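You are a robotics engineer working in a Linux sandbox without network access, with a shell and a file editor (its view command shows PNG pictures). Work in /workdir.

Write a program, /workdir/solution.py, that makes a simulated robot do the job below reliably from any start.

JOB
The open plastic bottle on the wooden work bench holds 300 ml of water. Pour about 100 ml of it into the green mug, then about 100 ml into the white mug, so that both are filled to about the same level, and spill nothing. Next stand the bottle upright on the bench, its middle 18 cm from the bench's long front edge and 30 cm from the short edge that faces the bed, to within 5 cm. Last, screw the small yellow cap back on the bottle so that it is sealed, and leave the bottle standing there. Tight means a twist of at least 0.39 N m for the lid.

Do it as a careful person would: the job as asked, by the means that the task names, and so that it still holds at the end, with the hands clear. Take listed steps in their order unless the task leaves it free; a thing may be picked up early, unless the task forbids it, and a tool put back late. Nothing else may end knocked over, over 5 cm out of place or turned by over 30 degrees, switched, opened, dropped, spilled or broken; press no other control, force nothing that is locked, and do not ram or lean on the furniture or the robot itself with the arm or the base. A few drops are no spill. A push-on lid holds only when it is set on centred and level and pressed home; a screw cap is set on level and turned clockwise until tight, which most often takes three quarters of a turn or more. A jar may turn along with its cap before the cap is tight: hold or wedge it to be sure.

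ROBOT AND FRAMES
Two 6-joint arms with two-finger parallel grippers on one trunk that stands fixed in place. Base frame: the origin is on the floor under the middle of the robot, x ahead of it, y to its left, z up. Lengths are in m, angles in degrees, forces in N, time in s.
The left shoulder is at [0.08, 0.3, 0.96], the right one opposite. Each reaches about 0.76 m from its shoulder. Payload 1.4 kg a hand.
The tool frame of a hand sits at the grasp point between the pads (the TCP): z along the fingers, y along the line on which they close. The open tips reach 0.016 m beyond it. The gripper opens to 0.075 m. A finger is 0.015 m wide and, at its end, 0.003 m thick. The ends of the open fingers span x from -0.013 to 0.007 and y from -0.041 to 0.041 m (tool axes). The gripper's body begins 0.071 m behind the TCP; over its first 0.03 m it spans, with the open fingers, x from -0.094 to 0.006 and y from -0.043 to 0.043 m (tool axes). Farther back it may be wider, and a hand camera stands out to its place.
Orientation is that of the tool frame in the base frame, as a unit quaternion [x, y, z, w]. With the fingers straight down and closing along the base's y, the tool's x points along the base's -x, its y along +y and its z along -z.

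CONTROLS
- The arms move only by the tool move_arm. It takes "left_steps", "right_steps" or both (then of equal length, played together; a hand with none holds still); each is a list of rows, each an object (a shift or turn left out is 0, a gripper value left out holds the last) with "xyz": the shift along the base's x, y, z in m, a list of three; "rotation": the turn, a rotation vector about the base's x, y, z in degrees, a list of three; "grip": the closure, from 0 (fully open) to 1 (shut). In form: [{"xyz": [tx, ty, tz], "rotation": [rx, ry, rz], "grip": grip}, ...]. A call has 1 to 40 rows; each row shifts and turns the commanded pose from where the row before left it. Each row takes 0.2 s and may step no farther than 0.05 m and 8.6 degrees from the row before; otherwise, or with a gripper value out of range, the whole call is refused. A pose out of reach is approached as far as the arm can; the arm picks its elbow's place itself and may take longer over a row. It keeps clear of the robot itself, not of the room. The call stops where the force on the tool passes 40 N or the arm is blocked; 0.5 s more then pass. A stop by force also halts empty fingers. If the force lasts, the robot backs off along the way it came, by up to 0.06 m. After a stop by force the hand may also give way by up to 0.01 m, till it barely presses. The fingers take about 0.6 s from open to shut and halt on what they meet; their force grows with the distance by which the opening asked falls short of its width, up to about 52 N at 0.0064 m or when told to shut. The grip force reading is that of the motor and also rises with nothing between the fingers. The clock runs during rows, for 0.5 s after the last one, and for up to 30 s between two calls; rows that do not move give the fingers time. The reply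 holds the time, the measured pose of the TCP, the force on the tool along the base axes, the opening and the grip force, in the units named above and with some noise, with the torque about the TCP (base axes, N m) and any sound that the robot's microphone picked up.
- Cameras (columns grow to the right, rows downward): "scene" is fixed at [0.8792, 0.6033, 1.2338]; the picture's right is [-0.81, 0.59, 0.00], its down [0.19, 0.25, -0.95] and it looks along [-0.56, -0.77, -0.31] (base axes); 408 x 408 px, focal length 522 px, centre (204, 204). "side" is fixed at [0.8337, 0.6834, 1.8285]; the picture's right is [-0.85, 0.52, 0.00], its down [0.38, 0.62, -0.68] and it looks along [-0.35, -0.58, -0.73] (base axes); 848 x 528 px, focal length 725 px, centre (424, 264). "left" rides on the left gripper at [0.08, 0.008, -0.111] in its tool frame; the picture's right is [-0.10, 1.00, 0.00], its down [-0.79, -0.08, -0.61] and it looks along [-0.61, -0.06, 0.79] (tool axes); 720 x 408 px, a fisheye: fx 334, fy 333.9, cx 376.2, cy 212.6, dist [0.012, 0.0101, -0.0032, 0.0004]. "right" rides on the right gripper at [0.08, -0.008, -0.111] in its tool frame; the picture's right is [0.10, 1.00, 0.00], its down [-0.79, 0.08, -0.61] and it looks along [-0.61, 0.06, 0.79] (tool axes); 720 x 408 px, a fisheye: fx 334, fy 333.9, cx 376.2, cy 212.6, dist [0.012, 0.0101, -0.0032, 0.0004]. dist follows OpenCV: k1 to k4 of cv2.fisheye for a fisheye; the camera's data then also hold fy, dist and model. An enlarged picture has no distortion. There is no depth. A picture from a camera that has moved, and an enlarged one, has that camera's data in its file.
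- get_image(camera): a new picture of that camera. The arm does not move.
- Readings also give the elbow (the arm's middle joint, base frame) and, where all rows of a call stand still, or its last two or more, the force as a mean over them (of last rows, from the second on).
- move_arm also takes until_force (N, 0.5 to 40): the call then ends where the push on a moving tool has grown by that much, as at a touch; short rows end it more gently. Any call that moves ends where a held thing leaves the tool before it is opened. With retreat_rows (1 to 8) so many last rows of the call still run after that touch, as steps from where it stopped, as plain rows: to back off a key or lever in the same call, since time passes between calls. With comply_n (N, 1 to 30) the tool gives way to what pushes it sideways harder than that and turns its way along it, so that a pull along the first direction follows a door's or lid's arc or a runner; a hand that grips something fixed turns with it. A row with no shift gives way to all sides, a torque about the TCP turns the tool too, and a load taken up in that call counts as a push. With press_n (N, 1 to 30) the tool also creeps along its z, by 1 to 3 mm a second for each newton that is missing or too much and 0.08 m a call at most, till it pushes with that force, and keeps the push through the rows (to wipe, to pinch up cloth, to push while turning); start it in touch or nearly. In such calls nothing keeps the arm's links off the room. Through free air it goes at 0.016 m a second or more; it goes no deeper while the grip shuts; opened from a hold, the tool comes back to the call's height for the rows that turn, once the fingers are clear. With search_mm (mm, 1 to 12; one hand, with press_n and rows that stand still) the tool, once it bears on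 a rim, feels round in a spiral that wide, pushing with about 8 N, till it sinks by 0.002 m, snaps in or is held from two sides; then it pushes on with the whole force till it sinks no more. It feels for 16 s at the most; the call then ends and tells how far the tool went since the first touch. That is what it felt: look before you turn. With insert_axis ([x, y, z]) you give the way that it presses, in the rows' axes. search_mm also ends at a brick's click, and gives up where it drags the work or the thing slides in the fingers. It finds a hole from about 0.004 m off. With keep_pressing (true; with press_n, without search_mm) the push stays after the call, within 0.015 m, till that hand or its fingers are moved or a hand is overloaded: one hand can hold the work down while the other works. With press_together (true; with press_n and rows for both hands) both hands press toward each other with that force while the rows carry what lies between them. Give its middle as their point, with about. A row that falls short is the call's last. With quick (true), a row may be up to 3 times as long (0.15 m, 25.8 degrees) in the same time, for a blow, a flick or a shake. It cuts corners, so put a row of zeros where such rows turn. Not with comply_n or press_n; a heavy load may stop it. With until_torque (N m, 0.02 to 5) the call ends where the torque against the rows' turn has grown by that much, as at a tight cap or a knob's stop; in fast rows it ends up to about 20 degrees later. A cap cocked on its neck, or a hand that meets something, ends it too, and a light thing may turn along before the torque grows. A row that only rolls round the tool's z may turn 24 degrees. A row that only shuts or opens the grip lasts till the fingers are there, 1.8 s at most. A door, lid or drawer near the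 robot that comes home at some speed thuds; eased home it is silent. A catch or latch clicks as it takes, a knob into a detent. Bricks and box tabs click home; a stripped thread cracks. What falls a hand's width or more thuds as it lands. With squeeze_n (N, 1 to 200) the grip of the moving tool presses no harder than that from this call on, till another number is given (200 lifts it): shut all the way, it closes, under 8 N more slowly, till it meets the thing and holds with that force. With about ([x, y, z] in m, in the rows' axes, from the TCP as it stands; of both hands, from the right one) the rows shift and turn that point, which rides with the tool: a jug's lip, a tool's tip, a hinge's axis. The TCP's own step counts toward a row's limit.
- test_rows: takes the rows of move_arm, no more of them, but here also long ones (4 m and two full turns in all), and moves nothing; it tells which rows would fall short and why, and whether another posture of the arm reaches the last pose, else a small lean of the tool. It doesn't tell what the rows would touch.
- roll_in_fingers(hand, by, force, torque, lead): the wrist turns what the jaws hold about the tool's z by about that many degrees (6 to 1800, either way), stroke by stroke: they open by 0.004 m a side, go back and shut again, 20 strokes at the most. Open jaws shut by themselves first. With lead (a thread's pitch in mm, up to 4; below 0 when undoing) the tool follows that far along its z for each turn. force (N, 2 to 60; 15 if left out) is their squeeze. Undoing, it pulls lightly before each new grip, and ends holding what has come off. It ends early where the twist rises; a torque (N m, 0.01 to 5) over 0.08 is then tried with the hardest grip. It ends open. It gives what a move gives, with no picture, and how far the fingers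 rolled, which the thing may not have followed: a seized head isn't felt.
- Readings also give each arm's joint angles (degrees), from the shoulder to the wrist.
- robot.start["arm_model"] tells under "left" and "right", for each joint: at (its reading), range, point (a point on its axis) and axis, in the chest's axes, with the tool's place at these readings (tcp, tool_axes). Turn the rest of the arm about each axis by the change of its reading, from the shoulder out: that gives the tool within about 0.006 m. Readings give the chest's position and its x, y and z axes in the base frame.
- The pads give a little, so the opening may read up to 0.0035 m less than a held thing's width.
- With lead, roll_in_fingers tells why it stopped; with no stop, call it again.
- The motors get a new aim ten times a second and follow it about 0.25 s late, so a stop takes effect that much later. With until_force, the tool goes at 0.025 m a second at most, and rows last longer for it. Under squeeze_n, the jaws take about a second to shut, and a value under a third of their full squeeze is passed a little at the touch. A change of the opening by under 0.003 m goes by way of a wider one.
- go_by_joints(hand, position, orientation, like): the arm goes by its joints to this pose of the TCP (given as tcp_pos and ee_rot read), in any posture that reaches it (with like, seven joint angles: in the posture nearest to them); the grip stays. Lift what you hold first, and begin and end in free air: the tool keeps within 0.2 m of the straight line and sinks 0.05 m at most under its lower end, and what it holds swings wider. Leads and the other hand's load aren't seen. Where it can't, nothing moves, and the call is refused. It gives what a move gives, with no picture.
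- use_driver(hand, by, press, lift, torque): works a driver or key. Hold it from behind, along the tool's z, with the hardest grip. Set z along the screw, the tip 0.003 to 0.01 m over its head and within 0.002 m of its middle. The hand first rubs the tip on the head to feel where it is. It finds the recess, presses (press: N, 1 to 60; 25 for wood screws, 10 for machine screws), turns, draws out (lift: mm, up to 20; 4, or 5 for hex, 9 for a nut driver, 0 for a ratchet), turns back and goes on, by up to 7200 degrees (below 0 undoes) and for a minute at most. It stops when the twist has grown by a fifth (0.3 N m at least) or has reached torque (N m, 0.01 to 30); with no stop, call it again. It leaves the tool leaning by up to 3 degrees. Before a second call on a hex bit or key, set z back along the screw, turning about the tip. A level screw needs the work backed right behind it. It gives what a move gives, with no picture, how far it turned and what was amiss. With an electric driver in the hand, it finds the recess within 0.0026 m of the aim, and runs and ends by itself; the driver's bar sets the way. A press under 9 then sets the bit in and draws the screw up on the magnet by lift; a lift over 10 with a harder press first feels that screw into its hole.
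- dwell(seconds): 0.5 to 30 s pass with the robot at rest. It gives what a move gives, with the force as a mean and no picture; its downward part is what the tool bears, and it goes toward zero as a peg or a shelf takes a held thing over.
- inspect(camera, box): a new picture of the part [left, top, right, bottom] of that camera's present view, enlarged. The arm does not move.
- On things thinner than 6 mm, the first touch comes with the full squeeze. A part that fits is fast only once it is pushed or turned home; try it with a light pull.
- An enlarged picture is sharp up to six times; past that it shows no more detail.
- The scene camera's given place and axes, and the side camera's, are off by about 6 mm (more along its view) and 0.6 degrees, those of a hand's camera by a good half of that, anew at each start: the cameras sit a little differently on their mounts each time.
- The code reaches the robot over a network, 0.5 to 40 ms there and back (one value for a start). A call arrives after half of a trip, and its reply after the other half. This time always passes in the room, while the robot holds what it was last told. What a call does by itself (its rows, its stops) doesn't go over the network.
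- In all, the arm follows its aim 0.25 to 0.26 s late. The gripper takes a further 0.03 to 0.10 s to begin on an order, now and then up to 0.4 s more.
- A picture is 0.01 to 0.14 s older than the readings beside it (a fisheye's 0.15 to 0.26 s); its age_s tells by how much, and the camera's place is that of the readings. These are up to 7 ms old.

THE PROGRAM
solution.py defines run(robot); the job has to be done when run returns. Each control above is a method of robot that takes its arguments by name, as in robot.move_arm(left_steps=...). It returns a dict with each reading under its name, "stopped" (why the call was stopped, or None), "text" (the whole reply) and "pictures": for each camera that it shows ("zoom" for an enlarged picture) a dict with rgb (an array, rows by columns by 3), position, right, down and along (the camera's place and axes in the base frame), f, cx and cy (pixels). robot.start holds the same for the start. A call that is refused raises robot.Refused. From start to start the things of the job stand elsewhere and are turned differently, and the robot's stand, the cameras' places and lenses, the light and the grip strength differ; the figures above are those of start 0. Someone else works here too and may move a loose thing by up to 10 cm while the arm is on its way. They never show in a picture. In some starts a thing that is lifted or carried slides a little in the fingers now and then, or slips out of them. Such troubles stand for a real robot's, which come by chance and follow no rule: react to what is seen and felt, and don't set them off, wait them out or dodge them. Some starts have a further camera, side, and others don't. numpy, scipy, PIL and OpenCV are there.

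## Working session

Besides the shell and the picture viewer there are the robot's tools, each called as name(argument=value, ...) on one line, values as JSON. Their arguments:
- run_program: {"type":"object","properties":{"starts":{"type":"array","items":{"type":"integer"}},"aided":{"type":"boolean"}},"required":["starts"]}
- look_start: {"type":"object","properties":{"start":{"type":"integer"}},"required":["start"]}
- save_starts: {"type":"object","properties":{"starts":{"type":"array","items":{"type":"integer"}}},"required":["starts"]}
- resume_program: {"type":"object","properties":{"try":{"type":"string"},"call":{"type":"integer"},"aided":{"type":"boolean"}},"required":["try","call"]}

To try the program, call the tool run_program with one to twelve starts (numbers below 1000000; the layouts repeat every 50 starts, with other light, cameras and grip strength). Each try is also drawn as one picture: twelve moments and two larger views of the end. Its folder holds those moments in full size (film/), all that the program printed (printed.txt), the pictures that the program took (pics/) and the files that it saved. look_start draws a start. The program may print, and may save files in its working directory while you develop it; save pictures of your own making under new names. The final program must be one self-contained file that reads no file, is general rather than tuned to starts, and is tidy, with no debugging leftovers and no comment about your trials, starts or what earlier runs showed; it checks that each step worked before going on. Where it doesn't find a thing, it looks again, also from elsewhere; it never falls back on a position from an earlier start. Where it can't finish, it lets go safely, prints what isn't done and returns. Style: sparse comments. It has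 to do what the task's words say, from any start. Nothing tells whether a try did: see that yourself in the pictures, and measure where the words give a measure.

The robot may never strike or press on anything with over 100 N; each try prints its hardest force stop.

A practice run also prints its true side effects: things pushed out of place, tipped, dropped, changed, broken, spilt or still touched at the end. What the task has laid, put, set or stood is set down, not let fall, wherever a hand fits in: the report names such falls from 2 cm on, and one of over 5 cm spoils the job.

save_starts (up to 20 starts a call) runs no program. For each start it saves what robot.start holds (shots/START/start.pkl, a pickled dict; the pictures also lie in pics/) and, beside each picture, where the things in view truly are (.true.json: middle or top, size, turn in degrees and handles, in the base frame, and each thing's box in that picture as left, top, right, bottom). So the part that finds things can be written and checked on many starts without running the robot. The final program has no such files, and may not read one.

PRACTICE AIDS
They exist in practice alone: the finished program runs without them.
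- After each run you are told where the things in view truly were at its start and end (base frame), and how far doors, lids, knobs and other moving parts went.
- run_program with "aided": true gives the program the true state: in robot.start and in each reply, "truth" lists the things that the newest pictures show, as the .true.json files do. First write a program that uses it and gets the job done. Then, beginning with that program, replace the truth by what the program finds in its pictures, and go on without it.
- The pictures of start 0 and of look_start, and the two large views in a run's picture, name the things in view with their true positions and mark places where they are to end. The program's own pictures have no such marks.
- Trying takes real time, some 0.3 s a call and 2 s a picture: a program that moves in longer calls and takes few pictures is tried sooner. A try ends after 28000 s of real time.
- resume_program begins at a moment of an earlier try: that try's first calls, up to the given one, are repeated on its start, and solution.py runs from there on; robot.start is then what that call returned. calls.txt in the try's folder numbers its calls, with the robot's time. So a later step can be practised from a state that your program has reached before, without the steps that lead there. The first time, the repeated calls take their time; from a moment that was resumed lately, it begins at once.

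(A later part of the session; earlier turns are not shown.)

View /workdir/tmp/m2.png

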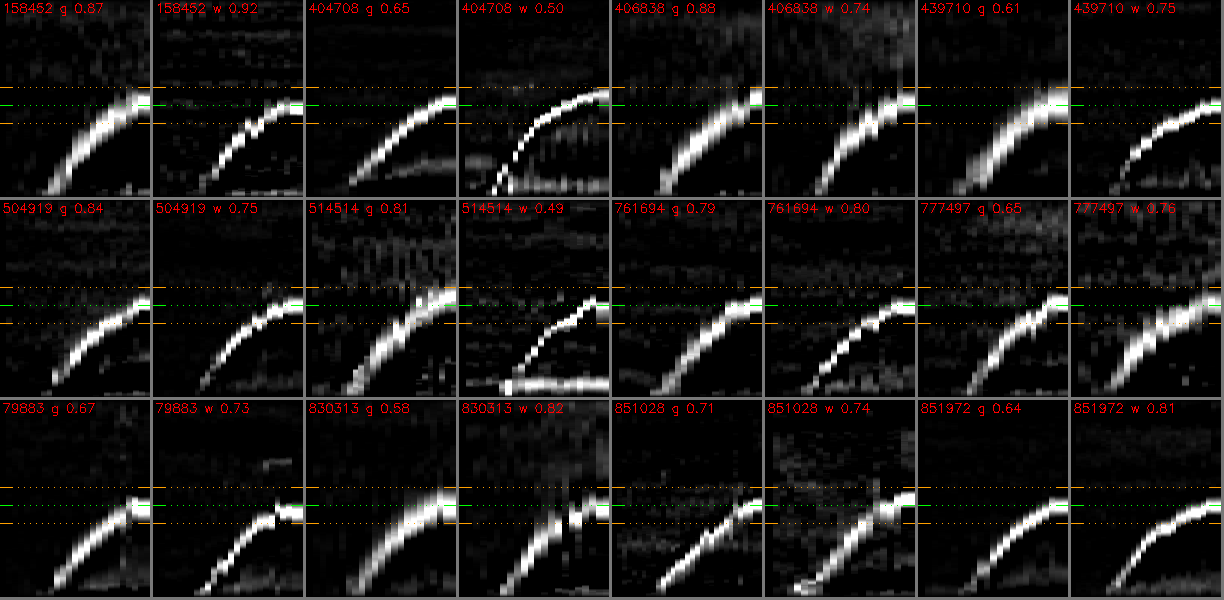

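run_program(starts=[352996,294486,310829,124320,412637,632459,730699,912806,46592,643366,590348,820945])

```text
start 352996: the program ran to its end; ended at 467 s after 413 calls; force stops 0; side effects: mug was pushed out of place; picture: runs/038_start352996/film.png
truly, at the start (base frame, m): water bottle middle [0.524, 0.07, 0.866], turned 63.0 degrees; mug middle [0.416, 0.151, 0.807], turned -83.0 degrees; mug middle [0.395, -0.198, 0.807], turned 103.0 degrees; front of the bench top [0.41, 0.4, 0.76], turned -90.0 degrees; purple sleep mask middle [0.651, 0.23, 0.763], its own corners [[0.619, 0.305, 0.763], [0.591, 0.174, 0.763], [0.678, 0.158, 0.763], [0.705, 0.285, 0.763]], 91% lying open; purple sleep mask middle [0.646, 0.5, 0.763], its own corners [[0.59, 0.56, 0.763], [0.609, 0.428, 0.763], [0.696, 0.441, 0.763], [0.678, 0.57, 0.763]], 91% lying open; lid middle [0.64, 0.03, 0.766], turned -90.0 degrees; blue sleep mask middle [0.798, 0.167, 0.768], its own corners [[0.847, 0.169, 0.763], [0.847, 0.169, 0.768], [0.762, 0.19, 0.768], [0.762, 0.191, 0.763]], 46% lying open
truly, at the end (base frame, m): water bottle middle [0.464, -0.056, 0.866], turned 5.0 degrees; mug middle [0.416, 0.151, 0.807], turned -83.0 degrees; mug middle [0.328, -0.27, 0.807], turned 150.0 degrees; front of the bench top [0.41, 0.4, 0.76], turned -90.0 degrees; lid middle [0.464, -0.056, 0.97], turned -10.0 degrees
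truly, parts that move: upper mask drawer slides from 0 (shut) to 170 (open) mm: 0 at the start, 0 to 0 on the way, 0 at the end; lower mask drawer slides from 0 (shut) to 170 (open) mm: 0 at the start, 0 to 0 on the way, 0 at the end; right bench drawer slides from 0 (shut) to 390 (open) mm: 0 at the start, 0 to 0 on the way, 0 at the end
The green mug holds about 98 ml, going by its waterline.
Trouble: the white mug does not show where it was.
The white mug holds about 102 ml, going by its waterline.
The cap is tight, at a twist of about 0.76 N m.
The bottle stands 0.9 cm from its place.

start 294486: the program ran to its end; ended at 417 s after 379 calls; force stops 0; side effects: none; picture: runs/038_start294486/film.png
truly, at the start (base frame, m): water bottle middle [0.529, -0.055, 0.866], turned -37.0 degrees; mug middle [0.381, 0.254, 0.807], turned 150.0 degrees; mug middle [0.507, -0.241, 0.807], turned 143.0 degrees; front of the bench top [0.41, 0.45, 0.76], turned -90.0 degrees; purple sleep mask middle [0.651, 0.28, 0.763], its own corners [[0.619, 0.355, 0.763], [0.591, 0.224, 0.763], [0.678, 0.208, 0.763], [0.705, 0.335, 0.763]], 91% lying open; lid middle [0.64, 0.08, 0.766], turned -90.0 degrees; purple sleep mask middle [0.646, 0.55, 0.763], its own corners [[0.59, 0.61, 0.763], [0.609, 0.478, 0.763], [0.696, 0.491, 0.763], [0.678, 0.62, 0.763]], 91% lying open; blue sleep mask middle [0.798, 0.217, 0.768], its own corners [[0.847, 0.219, 0.763], [0.847, 0.219, 0.768], [0.762, 0.24, 0.768], [0.762, 0.241, 0.763]], 46% lying open
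truly, at the end (base frame, m): water bottle middle [0.46, -0.002, 0.866], turned -30.0 degrees; mug middle [0.381, 0.254, 0.807], turned 150.0 degrees; mug middle [0.507, -0.241, 0.807], turned 143.0 degrees; front of the bench top [0.41, 0.45, 0.76], turned -90.0 degrees; lid middle [0.46, -0.002, 0.97], turned -41.0 degrees
truly, parts that move: upper mask drawer slides from 0 (shut) to 170 (open) mm: 0 at the start, 0 to 0 on the way, 0 at the end; lower mask drawer slides from 0 (shut) to 170 (open) mm: 0 at the start, 0 to 0 on the way, 0 at the end
The green mug holds about 100 ml, going by its waterline.
The white mug holds about 99 ml, going by its waterline.
The cap is tight, at a twist of about 0.70 N m.
The bottle stands 0.6 cm from its place.

start 310829: the program ran to its end; ended at 421 s after 384 calls; force stops 0; side effects: none; picture: runs/038_start310829/film.png
truly, at the start (base frame, m): water bottle middle [0.556, -0.117, 0.866], turned 19.0 degrees; mug middle [0.519, 0.096, 0.807], turned -9.0 degrees; mug middle [0.551, -0.273, 0.807], turned -36.0 degrees; front of the bench top [0.46, 0.4, 0.76], turned -90.0 degrees; purple sleep mask middle [0.701, 0.23, 0.763], its own corners [[0.669, 0.305, 0.763], [0.641, 0.174, 0.763], [0.728, 0.158, 0.763], [0.755, 0.285, 0.763]], 91% lying open; purple sleep mask middle [0.696, 0.5, 0.763], its own corners [[0.64, 0.56, 0.763], [0.659, 0.428, 0.763], [0.746, 0.441, 0.763], [0.728, 0.57, 0.763]], 91% lying open; lid middle [0.69, 0.03, 0.766], turned -90.0 degrees
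truly, at the end (base frame, m): water bottle middle [0.503, -0.052, 0.866], turned 5.0 degrees; mug middle [0.519, 0.096, 0.807], turned -9.0 degrees; mug middle [0.551, -0.272, 0.807], turned -36.0 degrees; front of the bench top [0.46, 0.4, 0.76], turned -90.0 degrees; lid middle [0.503, -0.052, 0.97], turned -6.0 degrees
truly, parts that move: right bench drawer slides from 0 (shut) to 390 (open) mm: 0 at the start, 0 to 0 on the way, 0 at the end; upper mask drawer slides from 0 (shut) to 170 (open) mm: 0 at the start, 0 to 0 on the way, 0 at the end; lower mask drawer slides from 0 (shut) to 170 (open) mm: 0 at the start, 0 to 0 on the way, 0 at the end
The green mug holds about 98 ml, going by its waterline.
Trouble: this grip gives no way to pour into the white mug.
The white mug holds about 93 ml, going by its waterline.
The cap is tight, at a twist of about 0.72 N m.
The bottle stands 0.6 cm from its place.

start 124320: the program ran to its end; ended at 524 s after 472 calls; force stops 0; side effects: none; picture: runs/038_start124320/film.png
truly, at the start (base frame, m): water bottle middle [0.532, -0.074, 0.866], turned 149.0 degrees; mug middle [0.454, 0.083, 0.807], turned -114.0 degrees; mug middle [0.471, -0.221, 0.807], turned 138.0 degrees; front of the bench top [0.41, 0.4, 0.76], turned -90.0 degrees; purple sleep mask middle [0.651, 0.23, 0.763], its own corners [[0.619, 0.305, 0.763], [0.591, 0.174, 0.763], [0.678, 0.158, 0.763], [0.705, 0.285, 0.763]], 91% lying open; purple sleep mask middle [0.646, 0.5, 0.763], its own corners [[0.59, 0.56, 0.763], [0.609, 0.428, 0.763], [0.696, 0.441, 0.763], [0.678, 0.57, 0.763]], 91% lying open; lid middle [0.64, 0.03, 0.766], turned -90.0 degrees; blue sleep mask middle [0.798, 0.167, 0.768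], its own corners [[0.847, 0.169, 0.763], [0.847, 0.169, 0.768], [0.762, 0.19, 0.768], [0.762, 0.191, 0.763]], 46% lying open
truly, at the end (base frame, m): water bottle middle [0.47, -0.05, 0.866], turned 145.0 degrees; mug middle [0.454, 0.083, 0.807], turned -114.0 degrees; mug middle [0.471, -0.221, 0.807], turned 138.0 degrees; front of the bench top [0.41, 0.4, 0.76], turned -90.0 degrees; lid middle [0.47, -0.05, 0.97], turned -9.0 degrees
truly, parts that move: upper mask drawer slides from 0 (shut) to 170 (open) mm: 0 at the start, 0 to 0 on the way, 0 at the end; lower mask drawer slides from 0 (shut) to 170 (open) mm: 0 at the start, 0 to 0 on the way, 0 at the end
The green mug holds about 99 ml, going by its waterline.
Trouble: the left arm has no way there.
Trouble: the bottle has slipped in the fingers.
The white mug holds about 95 ml, going by its waterline.
The cap is tight, at a twist of about 0.69 N m.
The bottle stands 1.1 cm from its place.

start 412637: the program ran to its end; ended at 487 s after 425 calls; force stops 0; side effects: none; picture: runs/038_start412637/film.png
truly, at the start (base frame, m): water bottle middle [0.476, 0.053, 0.866], turned 112.0 degrees; mug middle [0.28, 0.106, 0.807], turned -113.0 degrees; mug middle [0.369, -0.2, 0.807], turned 68.0 degrees; front of the bench top [0.36, 0.4, 0.76], turned -90.0 degrees; purple sleep mask middle [0.601, 0.23, 0.763], its own corners [[0.569, 0.305, 0.763], [0.541, 0.174, 0.763], [0.628, 0.158, 0.763], [0.655, 0.285, 0.763]], 91% lying open; right bench drawer middle [0.478, 0.179, 0.646], slid to 0.0 (shut 0.0, open 0.39); purple sleep mask middle [0.596, 0.5, 0.763], its own corners [[0.54, 0.56, 0.763], [0.559, 0.428, 0.763], [0.646, 0.441, 0.763], [0.628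, 0.57, 0.763]], 91% lying open; lid middle [0.59, 0.03, 0.766], turned -90.0 degrees; blue sleep mask middle [0.748, 0.167, 0.768], its own corners [[0.797, 0.169, 0.763], [0.797, 0.169, 0.768], [0.712, 0.19, 0.768], [0.712, 0.191, 0.763]], 46% lying open; lint roller middle [0.75, 0.59, 0.786], turned -86.0 degrees
truly, at the end (base frame, m): water bottle middle [0.412, -0.048, 0.866], turned 122.0 degrees; mug middle [0.28, 0.106, 0.807], turned -113.0 degrees; mug middle [0.369, -0.2, 0.807], turned 68.0 degrees; front of the bench top [0.36, 0.4, 0.76], turned -90.0 degrees; lid middle [0.412, -0.048, 0.97], turned -35.0 degrees; purple sleep mask middle [0.601, 0.23, 0.763], its own corners [[0.569, 0.305, 0.763], [0.541, 0.174, 0.763], [0.628, 0.158, 0.763], [0.655, 0.285, 0.763]], 91% lying open
truly, parts that move: right bench drawer slides from 0 (shut) to 390 (open) mm: 0 at the start, 0 to 0 on the way, 0 at the end; upper mask drawer slides from 0 (shut) to 170 (open) mm: 0 at the start, 0 to 0 on the way, 0 at the end; lower mask drawer slides from 0 (shut) to 170 (open) mm: 0 at the start, 0 to 0 on the way, 0 at the end
Trouble: the bottle has slipped in the fingers.
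The green mug holds about 97 ml, going by its waterline.
Trouble: the bottle has slipped in the fingers.
The white mug holds about 94 ml, going by its waterline.
The cap is tight, at a twist of about 0.73 N m.
The bottle stands 0.2 cm from its place.

start 632459: the program ran to its end; ended at 402 s after 378 calls; force stops 0; side effects: none; picture: runs/038_start632459/film.png
truly, at the start (base frame, m): water bottle middle [0.542, 0.039, 0.866], turned -87.0 degrees; mug middle [0.408, 0.185, 0.807], turned -59.0 degrees; mug middle [0.535, -0.225, 0.807], turned 33.0 degrees; front of the bench top [0.46, 0.4, 0.76], turned -90.0 degrees; purple sleep mask middle [0.701, 0.23, 0.763], its own corners [[0.669, 0.305, 0.763], [0.641, 0.174, 0.763], [0.728, 0.158, 0.763], [0.755, 0.285, 0.763]], 91% lying open; purple sleep mask middle [0.696, 0.5, 0.763], its own corners [[0.64, 0.56, 0.763], [0.659, 0.428, 0.763], [0.746, 0.441, 0.763], [0.728, 0.57, 0.763]], 91% lying open; lid middle [0.69, 0.03, 0.766], turned -90.0 degrees
truly, at the end (base frame, m): water bottle middle [0.515, -0.055, 0.866], turned -97.0 degrees; mug middle [0.408, 0.185, 0.807], turned -59.0 degrees; mug middle [0.535, -0.225, 0.807], turned 33.0 degrees; front of the bench top [0.46, 0.4, 0.76], turned -90.0 degrees; lid middle [0.515, -0.055, 0.97], turned -18.0 degrees
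truly, parts that move: right bench drawer slides from 0 (shut) to 390 (open) mm: 0 at the start, 0 to 0 on the way, 0 at the end; upper mask drawer slides from 0 (shut) to 170 (open) mm: 0 at the start, 0 to 0 on the way, 0 at the end; lower mask drawer slides from 0 (shut) to 170 (open) mm: 0 at the start, 0 to 0 on the way, 0 at the end
The green mug holds about 101 ml, going by its waterline.
The white mug holds about 98 ml, going by its waterline.
The cap is tight, at a twist of about 0.68 N m.
The bottle stands 0.6 cm from its place.

start 730699: the program ran to its end; ended at 426 s after 401 calls; force stops 0; side effects: none; picture: runs/038_start730699/film.png
truly, at the start (base frame, m): water bottle middle [0.51, -0.112, 0.866], turned 51.0 degrees; mug middle [0.446, 0.232, 0.807], turned 178.0 degrees; mug middle [0.471, -0.274, 0.807], turned 13.0 degrees; front of the bench top [0.41, 0.4, 0.76], turned -90.0 degrees; purple sleep mask middle [0.651, 0.23, 0.763], its own corners [[0.619, 0.305, 0.763], [0.591, 0.174, 0.763], [0.678, 0.158, 0.763], [0.705, 0.285, 0.763]], 91% lying open; purple sleep mask middle [0.646, 0.5, 0.763], its own corners [[0.59, 0.56, 0.763], [0.609, 0.428, 0.763], [0.696, 0.441, 0.763], [0.678, 0.57, 0.763]], 91% lying open; lid middle [0.64, 0.03, 0.766], turned -90.0 degrees; blue sleep mask middle [0.798, 0.167, 0.768], its own corners [[0.847, 0.169, 0.763], [0.847, 0.169, 0.768], [0.762, 0.19, 0.768], [0.762, 0.191, 0.763]], 46% lying open
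truly, at the end (base frame, m): water bottle middle [0.459, -0.052, 0.866], turned 48.0 degrees; mug middle [0.446, 0.232, 0.807], turned 178.0 degrees; mug middle [0.471, -0.274, 0.807], turned 14.0 degrees; front of the bench top [0.41, 0.4, 0.76], turned -90.0 degrees; lid middle [0.459, -0.052, 0.97], turned -46.0 degrees
truly, parts that move: upper mask drawer slides from 0 (shut) to 170 (open) mm: 0 at the start, 0 to 0 on the way, 0 at the end; lower mask drawer slides from 0 (shut) to 170 (open) mm: 0 at the start, 0 to 0 on the way, 0 at the end
The green mug holds about 99 ml, going by its waterline.
The white mug holds about 97 ml, going by its waterline.
The cap is tight, at a twist of about 0.70 N m.
The bottle stands 0.3 cm from its place.

start 912806: the program ran to its end; ended at 453 s after 437 calls; force stops 0; side effects: none; picture: runs/038_start912806/film.png
truly, at the start (base frame, m): water bottle middle [0.562, -0.09, 0.866], turned -98.0 degrees; mug middle [0.544, 0.26, 0.807], turned -158.0 degrees; mug middle [0.545, -0.225, 0.807], turned 74.0 degrees; front of the bench top [0.46, 0.45, 0.76], turned -90.0 degrees; right bench drawer middle [0.578, 0.229, 0.646], slid to 0.0 (shut 0.0, open 0.39); purple sleep mask middle [0.701, 0.28, 0.763], its own corners [[0.669, 0.355, 0.763], [0.641, 0.224, 0.763], [0.728, 0.208, 0.763], [0.755, 0.335, 0.763]], 91% lying open; lid middle [0.69, 0.08, 0.766], turned -90.0 degrees; purple sleep mask middle [0.696, 0.55, 0.763], its own corners [[0.64, 0.61, 0.763], [0.659, 0.478, 0.763], [0.746, 0.491, 0.763], [0.728, 0.62, 0.763]], 91% lying open
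truly, at the end (base frame, m): water bottle middle [0.518, 0.0, 0.866], turned -83.0 degrees; mug middle [0.544, 0.26, 0.807], turned -158.0 degrees; mug middle [0.545, -0.225, 0.807], turned 74.0 degrees; front of the bench top [0.46, 0.45, 0.76], turned -90.0 degrees; lid middle [0.518, 0.0, 0.97], turned -24.0 degrees
truly, parts that move: right bench drawer slides from 0 (shut) to 390 (open) mm: 0 at the start, 0 to 0 on the way, 0 at the end; upper mask drawer slides from 0 (shut) to 170 (open) mm: 0 at the start, 0 to 0 on the way, 0 at the end; lower mask drawer slides from 0 (shut) to 170 (open) mm: 0 at the start, 0 to 0 on the way, 0 at the end
The green mug holds about 100 ml, going by its waterline.
The white mug holds about 101 ml, going by its waterline.
The cap is tight, at a twist of about 0.72 N m.
The bottle stands 1.0 cm from its place.

start 46592: the program ran to its end; ended at 509 s after 467 calls; force stops 0; side effects: none; picture: runs/038_start46592/film.png
truly, at the start (base frame, m): water bottle middle [0.587, -0.048, 0.866], turned 99.0 degrees; mug middle [0.486, 0.137, 0.807], turned 10.0 degrees; mug middle [0.572, -0.186, 0.807], turned -104.0 degrees; front of the bench top [0.46, 0.45, 0.76], turned -90.0 degrees; purple sleep mask middle [0.701, 0.28, 0.763], its own corners [[0.669, 0.355, 0.763], [0.641, 0.224, 0.763], [0.728, 0.208, 0.763], [0.755, 0.335, 0.763]], 91% lying open; lid middle [0.69, 0.08, 0.766], turned -90.0 degrees; purple sleep mask middle [0.696, 0.55, 0.763], its own corners [[0.64, 0.61, 0.763], [0.659, 0.478, 0.763], [0.746, 0.491, 0.763], [0.728, 0.62, 0.763]], 91% lying open
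truly, at the end (base frame, m): water bottle middle [0.503, -0.003, 0.866], turned -164.0 degrees; mug middle [0.486, 0.137, 0.807], turned 10.0 degrees; mug middle [0.584, -0.186, 0.807], turned -85.0 degrees; front of the bench top [0.46, 0.45, 0.76], turned -90.0 degrees; lid middle [0.503, -0.003, 0.97], turned -8.0 degrees
truly, parts that move: right bench drawer slides from 0 (shut) to 390 (open) mm: 0 at the start, 0 to 0 on the way, 0 at the end; upper mask drawer slides from 0 (shut) to 170 (open) mm: 0 at the start, 0 to 0 on the way, 0 at the end; lower mask drawer slides from 0 (shut) to 170 (open) mm: 0 at the start, 0 to 0 on the way, 0 at the end
Trouble: the white mug does not show where it was.
The green mug holds about 100 ml, going by its waterline.
The white mug holds about 98 ml, going by its waterline.
Trouble: the bottle has slipped in the fingers.
The cap is tight, at a twist of about 0.73 N m.
The bottle stands 0.9 cm from its place.

start 643366: the program ran to its end; ended at 433 s after 396 calls; force stops 0; side effects: none; picture: runs/038_start643366/film.png
truly, at the start (base frame, m): water bottle middle [0.462, 0.057, 0.866], turned -55.0 degrees; mug middle [0.483, 0.246, 0.807], turned 80.0 degrees; mug middle [0.448, -0.198, 0.807], turned -118.0 degrees; front of the bench top [0.36, 0.4, 0.76], turned -90.0 degrees; purple sleep mask middle [0.601, 0.23, 0.763], its own corners [[0.569, 0.305, 0.763], [0.541, 0.174, 0.763], [0.628, 0.158, 0.763], [0.655, 0.285, 0.763]], 91% lying open; purple sleep mask middle [0.596, 0.5, 0.763], its own corners [[0.54, 0.56, 0.763], [0.559, 0.428, 0.763], [0.646, 0.441, 0.763], [0.628, 0.57, 0.763]], 91% lying open; lid middle [0.59, 0.03, 0.766], turned -90.0 degrees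; blue sleep mask middle [0.748, 0.167, 0.768], its own corners [[0.797, 0.169, 0.763], [0.797, 0.169, 0.768], [0.712, 0.19, 0.768], [0.712, 0.191, 0.763]], 46% lying open; lint roller middle [0.75, 0.59, 0.786], turned -86.0 degrees
truly, at the end (base frame, m): water bottle middle [0.416, -0.048, 0.866], turned -31.0 degrees; mug middle [0.483, 0.246, 0.807], turned 80.0 degrees; mug middle [0.485, -0.242, 0.807], turned -115.0 degrees; front of the bench top [0.36, 0.4, 0.76], turned -90.0 degrees; lid middle [0.416, -0.048, 0.97], turned -25.0 degrees; purple sleep mask middle [0.601, 0.23, 0.763], its own corners [[0.569, 0.305, 0.763], [0.541, 0.174, 0.763], [0.628, 0.158, 0.763], [0.655, 0.285, 0.763]], 91% lying open
truly, parts that move: upper mask drawer slides from 0 (shut) to 170 (open) mm: 0 at the start, 0 to 0 on the way, 0 at the end; lower mask drawer slides from 0 (shut) to 170 (open) mm: 0 at the start, 0 to 0 on the way, 0 at the end
Trouble: the white mug does not show where it was.
The green mug holds about 97 ml, going by its waterline.
The white mug holds about 96 ml, going by its waterline.
The cap is tight, at a twist of about 0.68 N m.
The bottle stands 0.4 cm from its place.

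start 590348: the program ran to its end; ended at 451 s after 409 calls; force stops 0; side effects: none; picture: runs/038_start590348/film.png
truly, at the start (base frame, m): water bottle middle [0.474, 0.17, 0.866], turned 67.0 degrees; mug middle [0.476, 0.306, 0.807], turned 75.0 degrees; mug middle [0.411, -0.158, 0.807], turned 84.0 degrees; front of the bench top [0.41, 0.5, 0.76], turned -90.0 degrees; purple sleep mask middle [0.651, 0.33, 0.763], its own corners [[0.619, 0.405, 0.763], [0.591, 0.274, 0.763], [0.678, 0.258, 0.763], [0.705, 0.385, 0.763]], 91% lying open; lid middle [0.64, 0.13, 0.766], turned -90.0 degrees; purple sleep mask middle [0.646, 0.6, 0.763], its own corners [[0.59, 0.66, 0.763], [0.609, 0.528, 0.763], [0.696, 0.541, 0.763], [0.678, 0.67, 0.763]], 91% lying open; blue sleep mask middle [0.798, 0.267, 0.768], its own corners [[0.847, 0.269, 0.763], [0.847, 0.269, 0.768], [0.762, 0.29, 0.768], [0.762, 0.291, 0.763]], 46% lying open
truly, at the end (base frame, m): water bottle middle [0.462, 0.051, 0.866], turned -2.0 degrees; mug middle [0.476, 0.306, 0.807], turned 75.0 degrees; mug middle [0.411, -0.158, 0.807], turned 84.0 degrees; front of the bench top [0.41, 0.5, 0.76], turned -90.0 degrees; lid middle [0.462, 0.051, 0.97], turned -48.0 degrees
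truly, parts that move: right bench drawer slides from 0 (shut) to 390 (open) mm: 0 at the start, 0 to 0 on the way, 0 at the end; upper mask drawer slides from 0 (shut) to 170 (open) mm: 0 at the start, 0 to 0 on the way, 0 at the end; lower mask drawer slides from 0 (shut) to 170 (open) mm: 0 at the start, 0 to 0 on the way, 0 at the end
The green mug holds about 103 ml, going by its waterline.
The white mug holds about 99 ml, going by its waterline.
The cap is tight, at a twist of about 0.74 N m.
The bottle stands 0.2 cm from its place.

start 820945: the program ran to its end; ended at 432 s after 383 calls; force stops 0; side effects: none; picture: runs/038_start820945/film.png
truly, at the start (base frame, m): water bottle middle [0.446, -0.12, 0.866], turned 167.0 degrees; mug middle [0.467, 0.086, 0.807], turned 103.0 degrees; mug middle [0.365, -0.253, 0.807], turned -90.0 degrees; front of the bench top [0.36, 0.4, 0.76], turned -90.0 degrees; purple sleep mask middle [0.601, 0.23, 0.763], its own corners [[0.569, 0.305, 0.763], [0.541, 0.174, 0.763], [0.628, 0.158, 0.763], [0.655, 0.285, 0.763]], 91% lying open; purple sleep mask middle [0.596, 0.5, 0.763], its own corners [[0.54, 0.56, 0.763], [0.559, 0.428, 0.763], [0.646, 0.441, 0.763], [0.628, 0.57, 0.763]], 91% lying open; lid middle [0.59, 0.03, 0.766], turned -90.0 degrees; blue sleep mask middle [0.748, 0.167, 0.768], its own corners [[0.797, 0.169, 0.763], [0.797, 0.169, 0.768], [0.712, 0.19, 0.768], [0.712, 0.191, 0.763]], 46% lying open
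truly, at the end (base frame, m): water bottle middle [0.421, -0.048, 0.866], turned -165.0 degrees; mug middle [0.467, 0.086, 0.807], turned 103.0 degrees; mug middle [0.365, -0.253, 0.807], turned -90.0 degrees; front of the bench top [0.36, 0.4, 0.76], turned -90.0 degrees; lid middle [0.421, -0.048, 0.97], turned 24.0 degrees
truly, parts that move: upper mask drawer slides from 0 (shut) to 170 (open) mm: 0 at the start, 0 to 0 on the way, 0 at the end; lower mask drawer slides from 0 (shut) to 170 (open) mm: 0 at the start, 0 to 0 on the way, 0 at the end
The green mug holds about 99 ml, going by its waterline.
The white mug holds about 107 ml, going by its waterline.
The cap is tight, at a twist of about 0.74 N m.
The bottle stands 1.0 cm from its place.
```

```bash
cd /workdir; ls runs | tail -30; ls runs/038_start352996; cat runs/038_start352996/printed.txt; cat tmp/mc1.txt | tail -20
```

```text
033_start17963
033_start19890
033_start3244
033_start3791
033_start5180
035_start14024
036_start158452
036_start404708
036_start406838
036_start439710
036_start504919
036_start514514
036_start761694
036_start777497
036_start79883
036_start830313
036_start851028
036_start851972
038_start124320
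038_start294486
038_start310829
038_start352996
038_start412637
038_start46592
038_start590348
038_start632459
038_start643366
038_start730699
038_start820945
038_start912806
calls.txt
film
film.png
pics
printed.txt
solution.py
The green mug holds about 98 ml, going by its waterline.
Trouble: the white mug does not show where it was.
The white mug holds about 102 ml, going by its waterline.
The cap is tight, at a twist of about 0.76 N m.
The bottle stands 0.9 cm from its place.
174 ok r92 P P <white mug g23> r72 gap29 [] 7s
175 ok <white mug g15> l92 P l92 P r72 gap9 ['this grip gives no way to pour into the white mug.'] 28s
176 ok r92 <white mug g13> P P r72 gap22 [] 12s
177 ok r92 P P <white mug g17> r72 gap29 [] 8s
178 ok l92 P P r72 <white mug g12> r72 gap8 [] 7s
179 ok r92 P <green mug g21> P r72 gap27 [] 8s
180 ok r92 <green mug g8> P P r72 gap14 ['no clear way.'] 10s
181 ok r92 <white mug g12> P l92 P l72 gap29 [] 13s
182 ok r92 <white mug g22> P P r72 gap29 [] 11s
183 ok <white mug g16> r92 P l92 P r72 gap25 [] 13s
184 ok r92 P l92 <green mug g33> P r72 gap23 [] 12s
185 ok l92 P <green mug g25> l92 r92 P r72 gap29 ['this grip gives no way to pour into the white mug.'] 18s
186 ok r92 P P <green mug g23> r72 gap29 [] 7s
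187 ok r92 P P <white mug g21> r72 gap28 [] 9s
188 ok r92 P P <white mug g21> r72 gap23 [] 9s
189 ok l92 P P l72 <green mug g28> l72 gap29 [] 14s
190 ok <white mug g18> r92 P P r72 gap29 [] 7s
191 ok <green mug g20> l92 P P r72 gap29 [] 11s
192 ok <green mug g20> r92 P P r72 gap29 [] 8s
193 ok r92 P <green mug g14> l92 P r72 gap16 [] 12s
```

```bash
cd /workdir; cat runs/038_start352996/calls.txt | cut -c1-220; ls runs/038_start352996/pics | head -200
```

```text
1 2.6 s move_arm
2 5.9 s move_arm
3 6.0 s get_image
4 6.0 s get_image
5 10.0 s move_arm
6 10.0 s get_image
7 10.1 s get_image
8 14.2 s move_arm
9 14.2 s get_image
10 14.3 s get_image
11 19.8 s move_arm
12 19.8 s get_image
13 19.8 s get_image
14 25.8 s move_arm
15 25.8 s get_image
16 25.9 s get_image
17 30.3 s move_arm
18 30.3 s get_image
19 30.3 s get_image
20 35.9 s move_arm
21 35.9 s get_image
22 36.0 s get_image
23 42.5 s move_arm
24 42.6 s get_image
25 42.6 s get_image
26 45.4 s move_arm
27 45.4 s get_image
28 45.5 s get_image
29 51.9 s move_arm
30 54.1 s move_arm
31 54.2 s get_image
32 54.2 s get_image
33 56.7 s move_arm
34 56.7 s get_image
35 56.8 s get_image
36 58.1 s move_arm
37 58.2 s get_image
38 58.2 s get_image
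39 59.5 s move_arm
40 59.5 s get_image
41 59.6 s get_image
42 60.5 s move_arm
43 60.5 s get_image
44 60.5 s get_image
45 61.8 s dwell
46 61.8 s inspect
47 64.5 s move_arm
48 65.2 s move_arm
49 66.2 s dwell
50 66.3 s inspect
51 68.7 s move_arm
52 69.4 s move_arm
53 71.4 s move_arm
54 71.5 s inspect
55 73.5 s move_arm
56 74.2 s move_arm
57 74.2 s inspect
58 80.6 s move_arm
59 80.7 s inspect
60 80.7 s get_image
61 84.2 s move_arm
62 84.3 s inspect
63 90.6 s move_arm
64 90.7 s inspect
65 90.7 s inspect
66 92.7 s move_arm
67 92.8 s inspect
68 92.8 s inspect
69 94.2 s move_arm
70 94.2 s inspect
71 94.3 s inspect
72 96.3 s move_arm
73 97.0 s move_arm
74 97.0 s inspect
75 97.8 s move_arm
76 97.8 s inspect
77 98.6 s move_arm
78 98.7 s inspect
79 98.8 s inspect
80 99.6 s move_arm
81 99.7 s inspect
82 100.5 s move_arm
83 100.5 s inspect
84 101.2 s move_arm
85 101.3 s inspect
86 102.1 s move_arm
87 102.1 s inspect
88 102.2 s inspect
89 103.0 s move_arm
90 103.0 s inspect
91 103.8 s move_arm
92 103.8 s inspect
93 104.6 s move_arm
94 104.6 s inspect
95 105.4 s move_arm
96 105.5 s inspect
97 105.5 s inspect
98 106.3 s move_arm
99 106.3 s inspect
100 107.1 s move_arm
101 107.2 s inspect
102 108.0 s move_arm
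103 108.0 s inspect
104 108.8 s move_arm
105 108.8 s inspect
106 108.9 s inspect
107 109.7 s move_arm
108 109.7 s inspect
109 110.5 s move_arm
110 110.5 s inspect
111 111.3 s move_arm
112 111.3 s inspect
113 112.1 s move_arm
114 112.1 s inspect
115 112.2 s inspect
116 113.2 s move_arm
117 113.3 s inspect
118 114.0 s move_arm
119 114.1 s inspect
120 114.9 s move_arm
121 114.9 s inspect
122 115.7 s move_arm
123 115.7 s inspect
124 116.7 s move_arm
125 118.3 s dwell
126 118.3 s inspect
127 118.4 s inspect
128 127.1 s move_arm
129 127.8 s move_arm
130 131.4 s move_arm
131 139.6 s move_arm
132 139.7 s inspect
133 139.7 s get_image
134 143.5 s move_arm
135 143.6 s inspect
136 143.6 s get_image
137 144.4 s move_arm
138 144.5 s inspect
139 144.6 s get_image
140 145.8 s move_arm
141 146.5 s move_arm
142 148.4 s move_arm
143 149.8 s move_arm
144 150.5 s move_arm
145 151.7 s move_arm
146 154.4 s move_arm
147 154.4 s get_image
148 160.7 s move_arm
149 160.7 s get_image
150 161.8 s move_arm
151 164.6 s move_arm
152 164.6 s get_image
153 164.7 s get_image
154 166.1 s move_arm
155 166.2 s get_image
156 166.2 s get_image
157 167.6 s move_arm
158 167.7 s get_image
159 167.7 s get_image
160 169.4 s move_arm
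161 169.5 s get_image
162 169.5 s get_image
163 170.7 s move_arm
164 170.7 s get_image
165 170.7 s get_image
166 172.0 s dwell
167 172.0 s inspect
168 174.8 s move_arm
169 175.8 s dwell
170 175.9 s inspect
171 178.2 s move_arm
172 179.0 s move_arm
173 180.8 s move_arm
174 180.8 s inspect
175 182.8 s move_arm
176 182.8 s inspect
177 185.6 s move_arm
178 185.7 s inspect
179 185.7 s get_image
180 188.6 s move_arm
181 188.6 s inspect
182 188.7 s get_image
183 190.4 s move_arm
184 190.5 s inspect
185 190.5 s get_image
186 193.7 s move_arm
187 193.8 s inspect
188 194.7 s move_arm
189 197.9 s move_arm
190 197.9 s inspect
191 198.9 s move_arm
192 198.9 s get_image
193 203.9 s move_arm
194 203.9 s get_image
195 212.9 s move_arm
196 216.2 s move_arm
197 216.2 s get_image
198 224.1 s move_arm
199 228.1 s move_arm
200 228.1 s inspect
201 228.2 s get_image
202 229.6 s move_arm
203 229.6 s inspect
204 229.7 s get_image
205 233.6 s move_arm
206 233.6 s inspect
207 240.8 s move_arm
208 240.8 s inspect
209 240.9 s inspect
210 243.3 s move_arm
211 243.3 s inspect
212 243.4 s inspect
213 246.9 s move_arm
214 246.9 s inspect
215 247.0 s inspect
216 250.0 s move_arm
217 250.8 s move_arm
218 250.8 s inspect
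219 251.6 s move_arm
220 251.6 s inspect
221 252.4 s move_arm
222 252.4 s inspect
223 252.5 s inspect
224 253.3 s move_arm
225 253.3 s inspect
226 254.1 s move_arm
227 254.2 s inspect
228 254.9 s move_arm
229 255.0 s inspect
230 255.8 s move_arm
231 255.8 s inspect
232 255.9 s inspect
233 256.6 s move_arm
234 256.7 s inspect
235 257.5 s move_arm
236 257.5 s inspect
237 258.3 s move_arm
238 258.3 s inspect
239 259.1 s move_arm
240 259.1 s inspect
241 259.2 s inspect
242 260.0 s move_arm
243 260.0 s inspect
244 260.8 s move_arm
245 260.9 s inspect
246 261.6 s move_arm
247 261.7 s inspect
248 262.4 s move_arm
249 262.5 s inspect
250 262.6 s inspect
251 263.4 s move_arm
252 263.4 s inspect
253 264.2 s move_arm
254 264.2 s inspect
255 265.0 s move_arm
256 265.0 s inspect
257 265.8 s move_arm
258 265.9 s inspect
259 266.6 s move_arm
260 266.7 s inspect
261 267.5 s move_arm
262 267.5 s inspect
263 268.5 s move_arm
264 268.5 s inspect
265 269.9 s move_arm
266 271.4 s dwell
267 271.5 s inspect
268 271.6 s inspect
269 280.2 s move_arm
270 282.9 s move_arm
271 286.7 s move_arm
272 290.1 s move_arm
273 290.1 s inspect
274 290.2 s get_image
275 291.9 s move_arm
276 291.9 s inspect
277 292.0 s get_image
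278 293.1 s move_arm
279 293.1 s inspect
280 293.2 s get_image
281 294.5 s move_arm
282 295.2 s move_arm
283 296.8 s move_arm
284 297.7 s move_arm
285 298.5 s move_arm
286 299.7 s move_arm
287 302.6 s move_arm
288 308.8 s move_arm
289 308.9 s get_image
290 308.9 s get_image
291 311.5 s move_arm
292 314.5 s move_arm
293 314.5 s get_image
294 314.6 s get_image
295 316.3 s move_arm
296 316.3 s get_image
297 316.4 s get_image
298 318.0 s move_arm
299 318.0 s get_image
300 318.1 s get_image
301 319.1 s move_arm
302 319.1 s get_image
303 319.2 s get_image
304 320.8 s dwell
305 320.8 s inspect
306 324.2 s move_arm
307 324.9 s move_arm
308 326.0 s dwell
309 326.0 s inspect
310 328.8 s move_arm
311 330.6 s move_arm
312 331.9 s move_arm
313 334.1 s move_arm
314 334.1 s get_image
315 335.8 s move_arm
316 335.8 s get_image
317 337.0 s move_arm
318 337.1 s get_image
319 338.1 s move_arm
320 338.1 s get_image
321 338.9 s move_arm
322 338.9 s get_image
323 340.0 s dwell
324 340.1 s inspect
325 342.7 s move_arm
326 344.2 s move_arm
327 344.9 s move_arm
328 346.7 s move_arm
329 348.2 s move_arm
330 351.2 s move_arm
331 352.2 s dwell
332 352.3 s inspect
333 354.3 s move_arm
334 355.3 s dwell
335 355.4 s inspect
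336 356.4 s move_arm
337 357.2 s move_arm
338 357.9 s move_arm
339 358.6 s move_arm
340 361.6 s move_arm
341 370.1 s move_arm
342 371.2 s dwell
343 371.2 s inspect
344 372.2 s move_arm
345 373.7 s move_arm
346 376.9 s move_arm
347 377.9 s dwell
348 377.9 s inspect
349 378.7 s move_arm
350 379.9 s move_arm
351 380.6 s move_arm
352 381.9 s move_arm
353 383.1 s move_arm
354 384.0 s move_arm
355 385.1 s move_arm
356 386.5 s move_arm
357 387.9 s move_arm
358 388.6 s move_arm
359 389.8 s move_arm
360 395.9 s move_arm
361 397.0 s dwell
362 397.0 s inspect
363 397.8 s move_arm
364 398.5 s move_arm
365 399.7 s move_arm
366 400.4 s move_arm
367 401.7 s move_arm
368 402.9 s move_arm
369 403.8 s move_arm
370 404.9 s move_arm
371 406.3 s move_arm
372 407.6 s move_arm
373 408.3 s move_arm
374 409.5 s move_arm
375 415.6 s move_arm
376 416.6 s dwell
377 416.7 s inspect
378 417.5 s move_arm
379 418.6 s move_arm
380 419.3 s move_arm
381 420.7 s move_arm
382 421.8 s move_arm
383 422.7 s move_arm
384 423.9 s move_arm
385 425.2 s move_arm
386 426.6 s move_arm
387 427.3 s move_arm
388 428.4 s move_arm
389 434.6 s move_arm
390 435.6 s dwell
391 435.6 s inspect
392 436.4 s move_arm
393 437.6 s move_arm
394 438.4 s move_arm
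395 439.7 s move_arm
396 441.0 s move_arm
397 442.0 s move_arm
398 443.1 s move_arm
399 444.0 s move_arm
400 444.7 s move_arm
401 445.4 s move_arm
402 446.2 s move_arm
403 447.3 s move_arm
404 448.4 s move_arm
405 450.2 s move_arm
406 450.9 s move_arm
407 455.3 s move_arm
408 456.0 s move_arm
409 457.1 s move_arm
410 461.7 s move_arm
411 461.8 s get_image
412 467.1 s move_arm
413 467.2 s get_image
000_left.json
000_left.png
000_right.json
000_right.png
000_scene.json
000_scene.png
000_side.json
000_side.png
004_left.json
004_left.png
005_right.json
005_right.png
007_left.json
007_left.png
008_right.json
008_right.png
011_left.json
011_left.png
012_right.json
012_right.png
015_left.json
015_left.png
016_right.json
016_right.png
019_left.json
019_left.png
020_right.json
020_right.png
022_left.json
022_left.png
023_right.json
023_right.png
026_left.json
026_left.png
027_right.json
027_right.png
030_left.json
030_left.png
031_right.json
031_right.png
033_left.json
033_left.png
034_right.json
034_right.png
038_left.json
038_left.png
039_right.json
039_right.png
041_left.json
041_left.png
042_right.json
042_right.png
045_left.json
045_left.png
046_right.json
046_right.png
048_left.json
048_left.png
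049_right.json
049_right.png
051_left.json
051_left.png
052_right.json
052_right.png
054_zoom.json
054_zoom.png
059_zoom.json
059_zoom.png
064_zoom.json
064_zoom.png
067_zoom.json
067_zoom.png
070_zoom.json
070_zoom.png
071_left.json
071_left.png
073_zoom.json
073_zoom.png
076_zoom.json
076_zoom.png
077_zoom.json
077_zoom.png
079_zoom.json
079_zoom.png
080_zoom.json
080_zoom.png
082_zoom.json
082_zoom.png
083_zoom.json
083_zoom.png
087_zoom.json
087_zoom.png
089_zoom.json
089_zoom.png
091_zoom.json
091_zoom.png
092_zoom.json
092_zoom.png
094_zoom.json
094_zoom.png
096_zoom.json
096_zoom.png
098_zoom.json
098_zoom.png
101_zoom.json
101_zoom.png
102_zoom.json
102_zoom.png
104_zoom.json
104_zoom.png
106_zoom.json
106_zoom.png
108_zoom.json
108_zoom.png
110_zoom.json
110_zoom.png
111_zoom.json
111_zoom.png
113_zoom.json
113_zoom.png
115_zoom.json
115_zoom.png
118_zoom.json
118_zoom.png
120_zoom.json
120_zoom.png
121_zoom.json
121_zoom.png
123_zoom.json
123_zoom.png
125_zoom.json
125_zoom.png
127_zoom.json
127_zoom.png
129_zoom.json
129_zoom.png
130_zoom.json
130_zoom.png
132_zoom.json
132_zoom.png
135_zoom.json
135_zoom.png
137_zoom.json
137_zoom.png
139_zoom.json
139_zoom.png
142_zoom.json
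142_zoom.png
143_zoom.json
143_zoom.png
150_zoom.json
150_zoom.png
151_left.json
151_left.png
153_zoom.json
153_zoom.png
154_left.json
154_left.png
156_zoom.json
156_zoom.png
157_left.json
157_left.png
166_left.json
166_left.png
169_right.json
169_right.png
172_left.json
172_left.png
173_right.json
173_right.png
175_left.json
175_left.png
176_right.json
176_right.png
178_left.json
178_left.png
179_right.json
179_right.png
182_left.json
182_left.png
183_right.json
183_right.png
185_left.json
185_left.png
186_right.json
186_right.png
188_zoom.json
188_zoom.png
191_zoom.json
191_zoom.png
196_zoom.json
196_zoom.png
198_zoom.json
198_zoom.png
200_zoom.json
200_zoom.png
201_right.json
201_right.png
204_zoom.json
204_zoom.png
```

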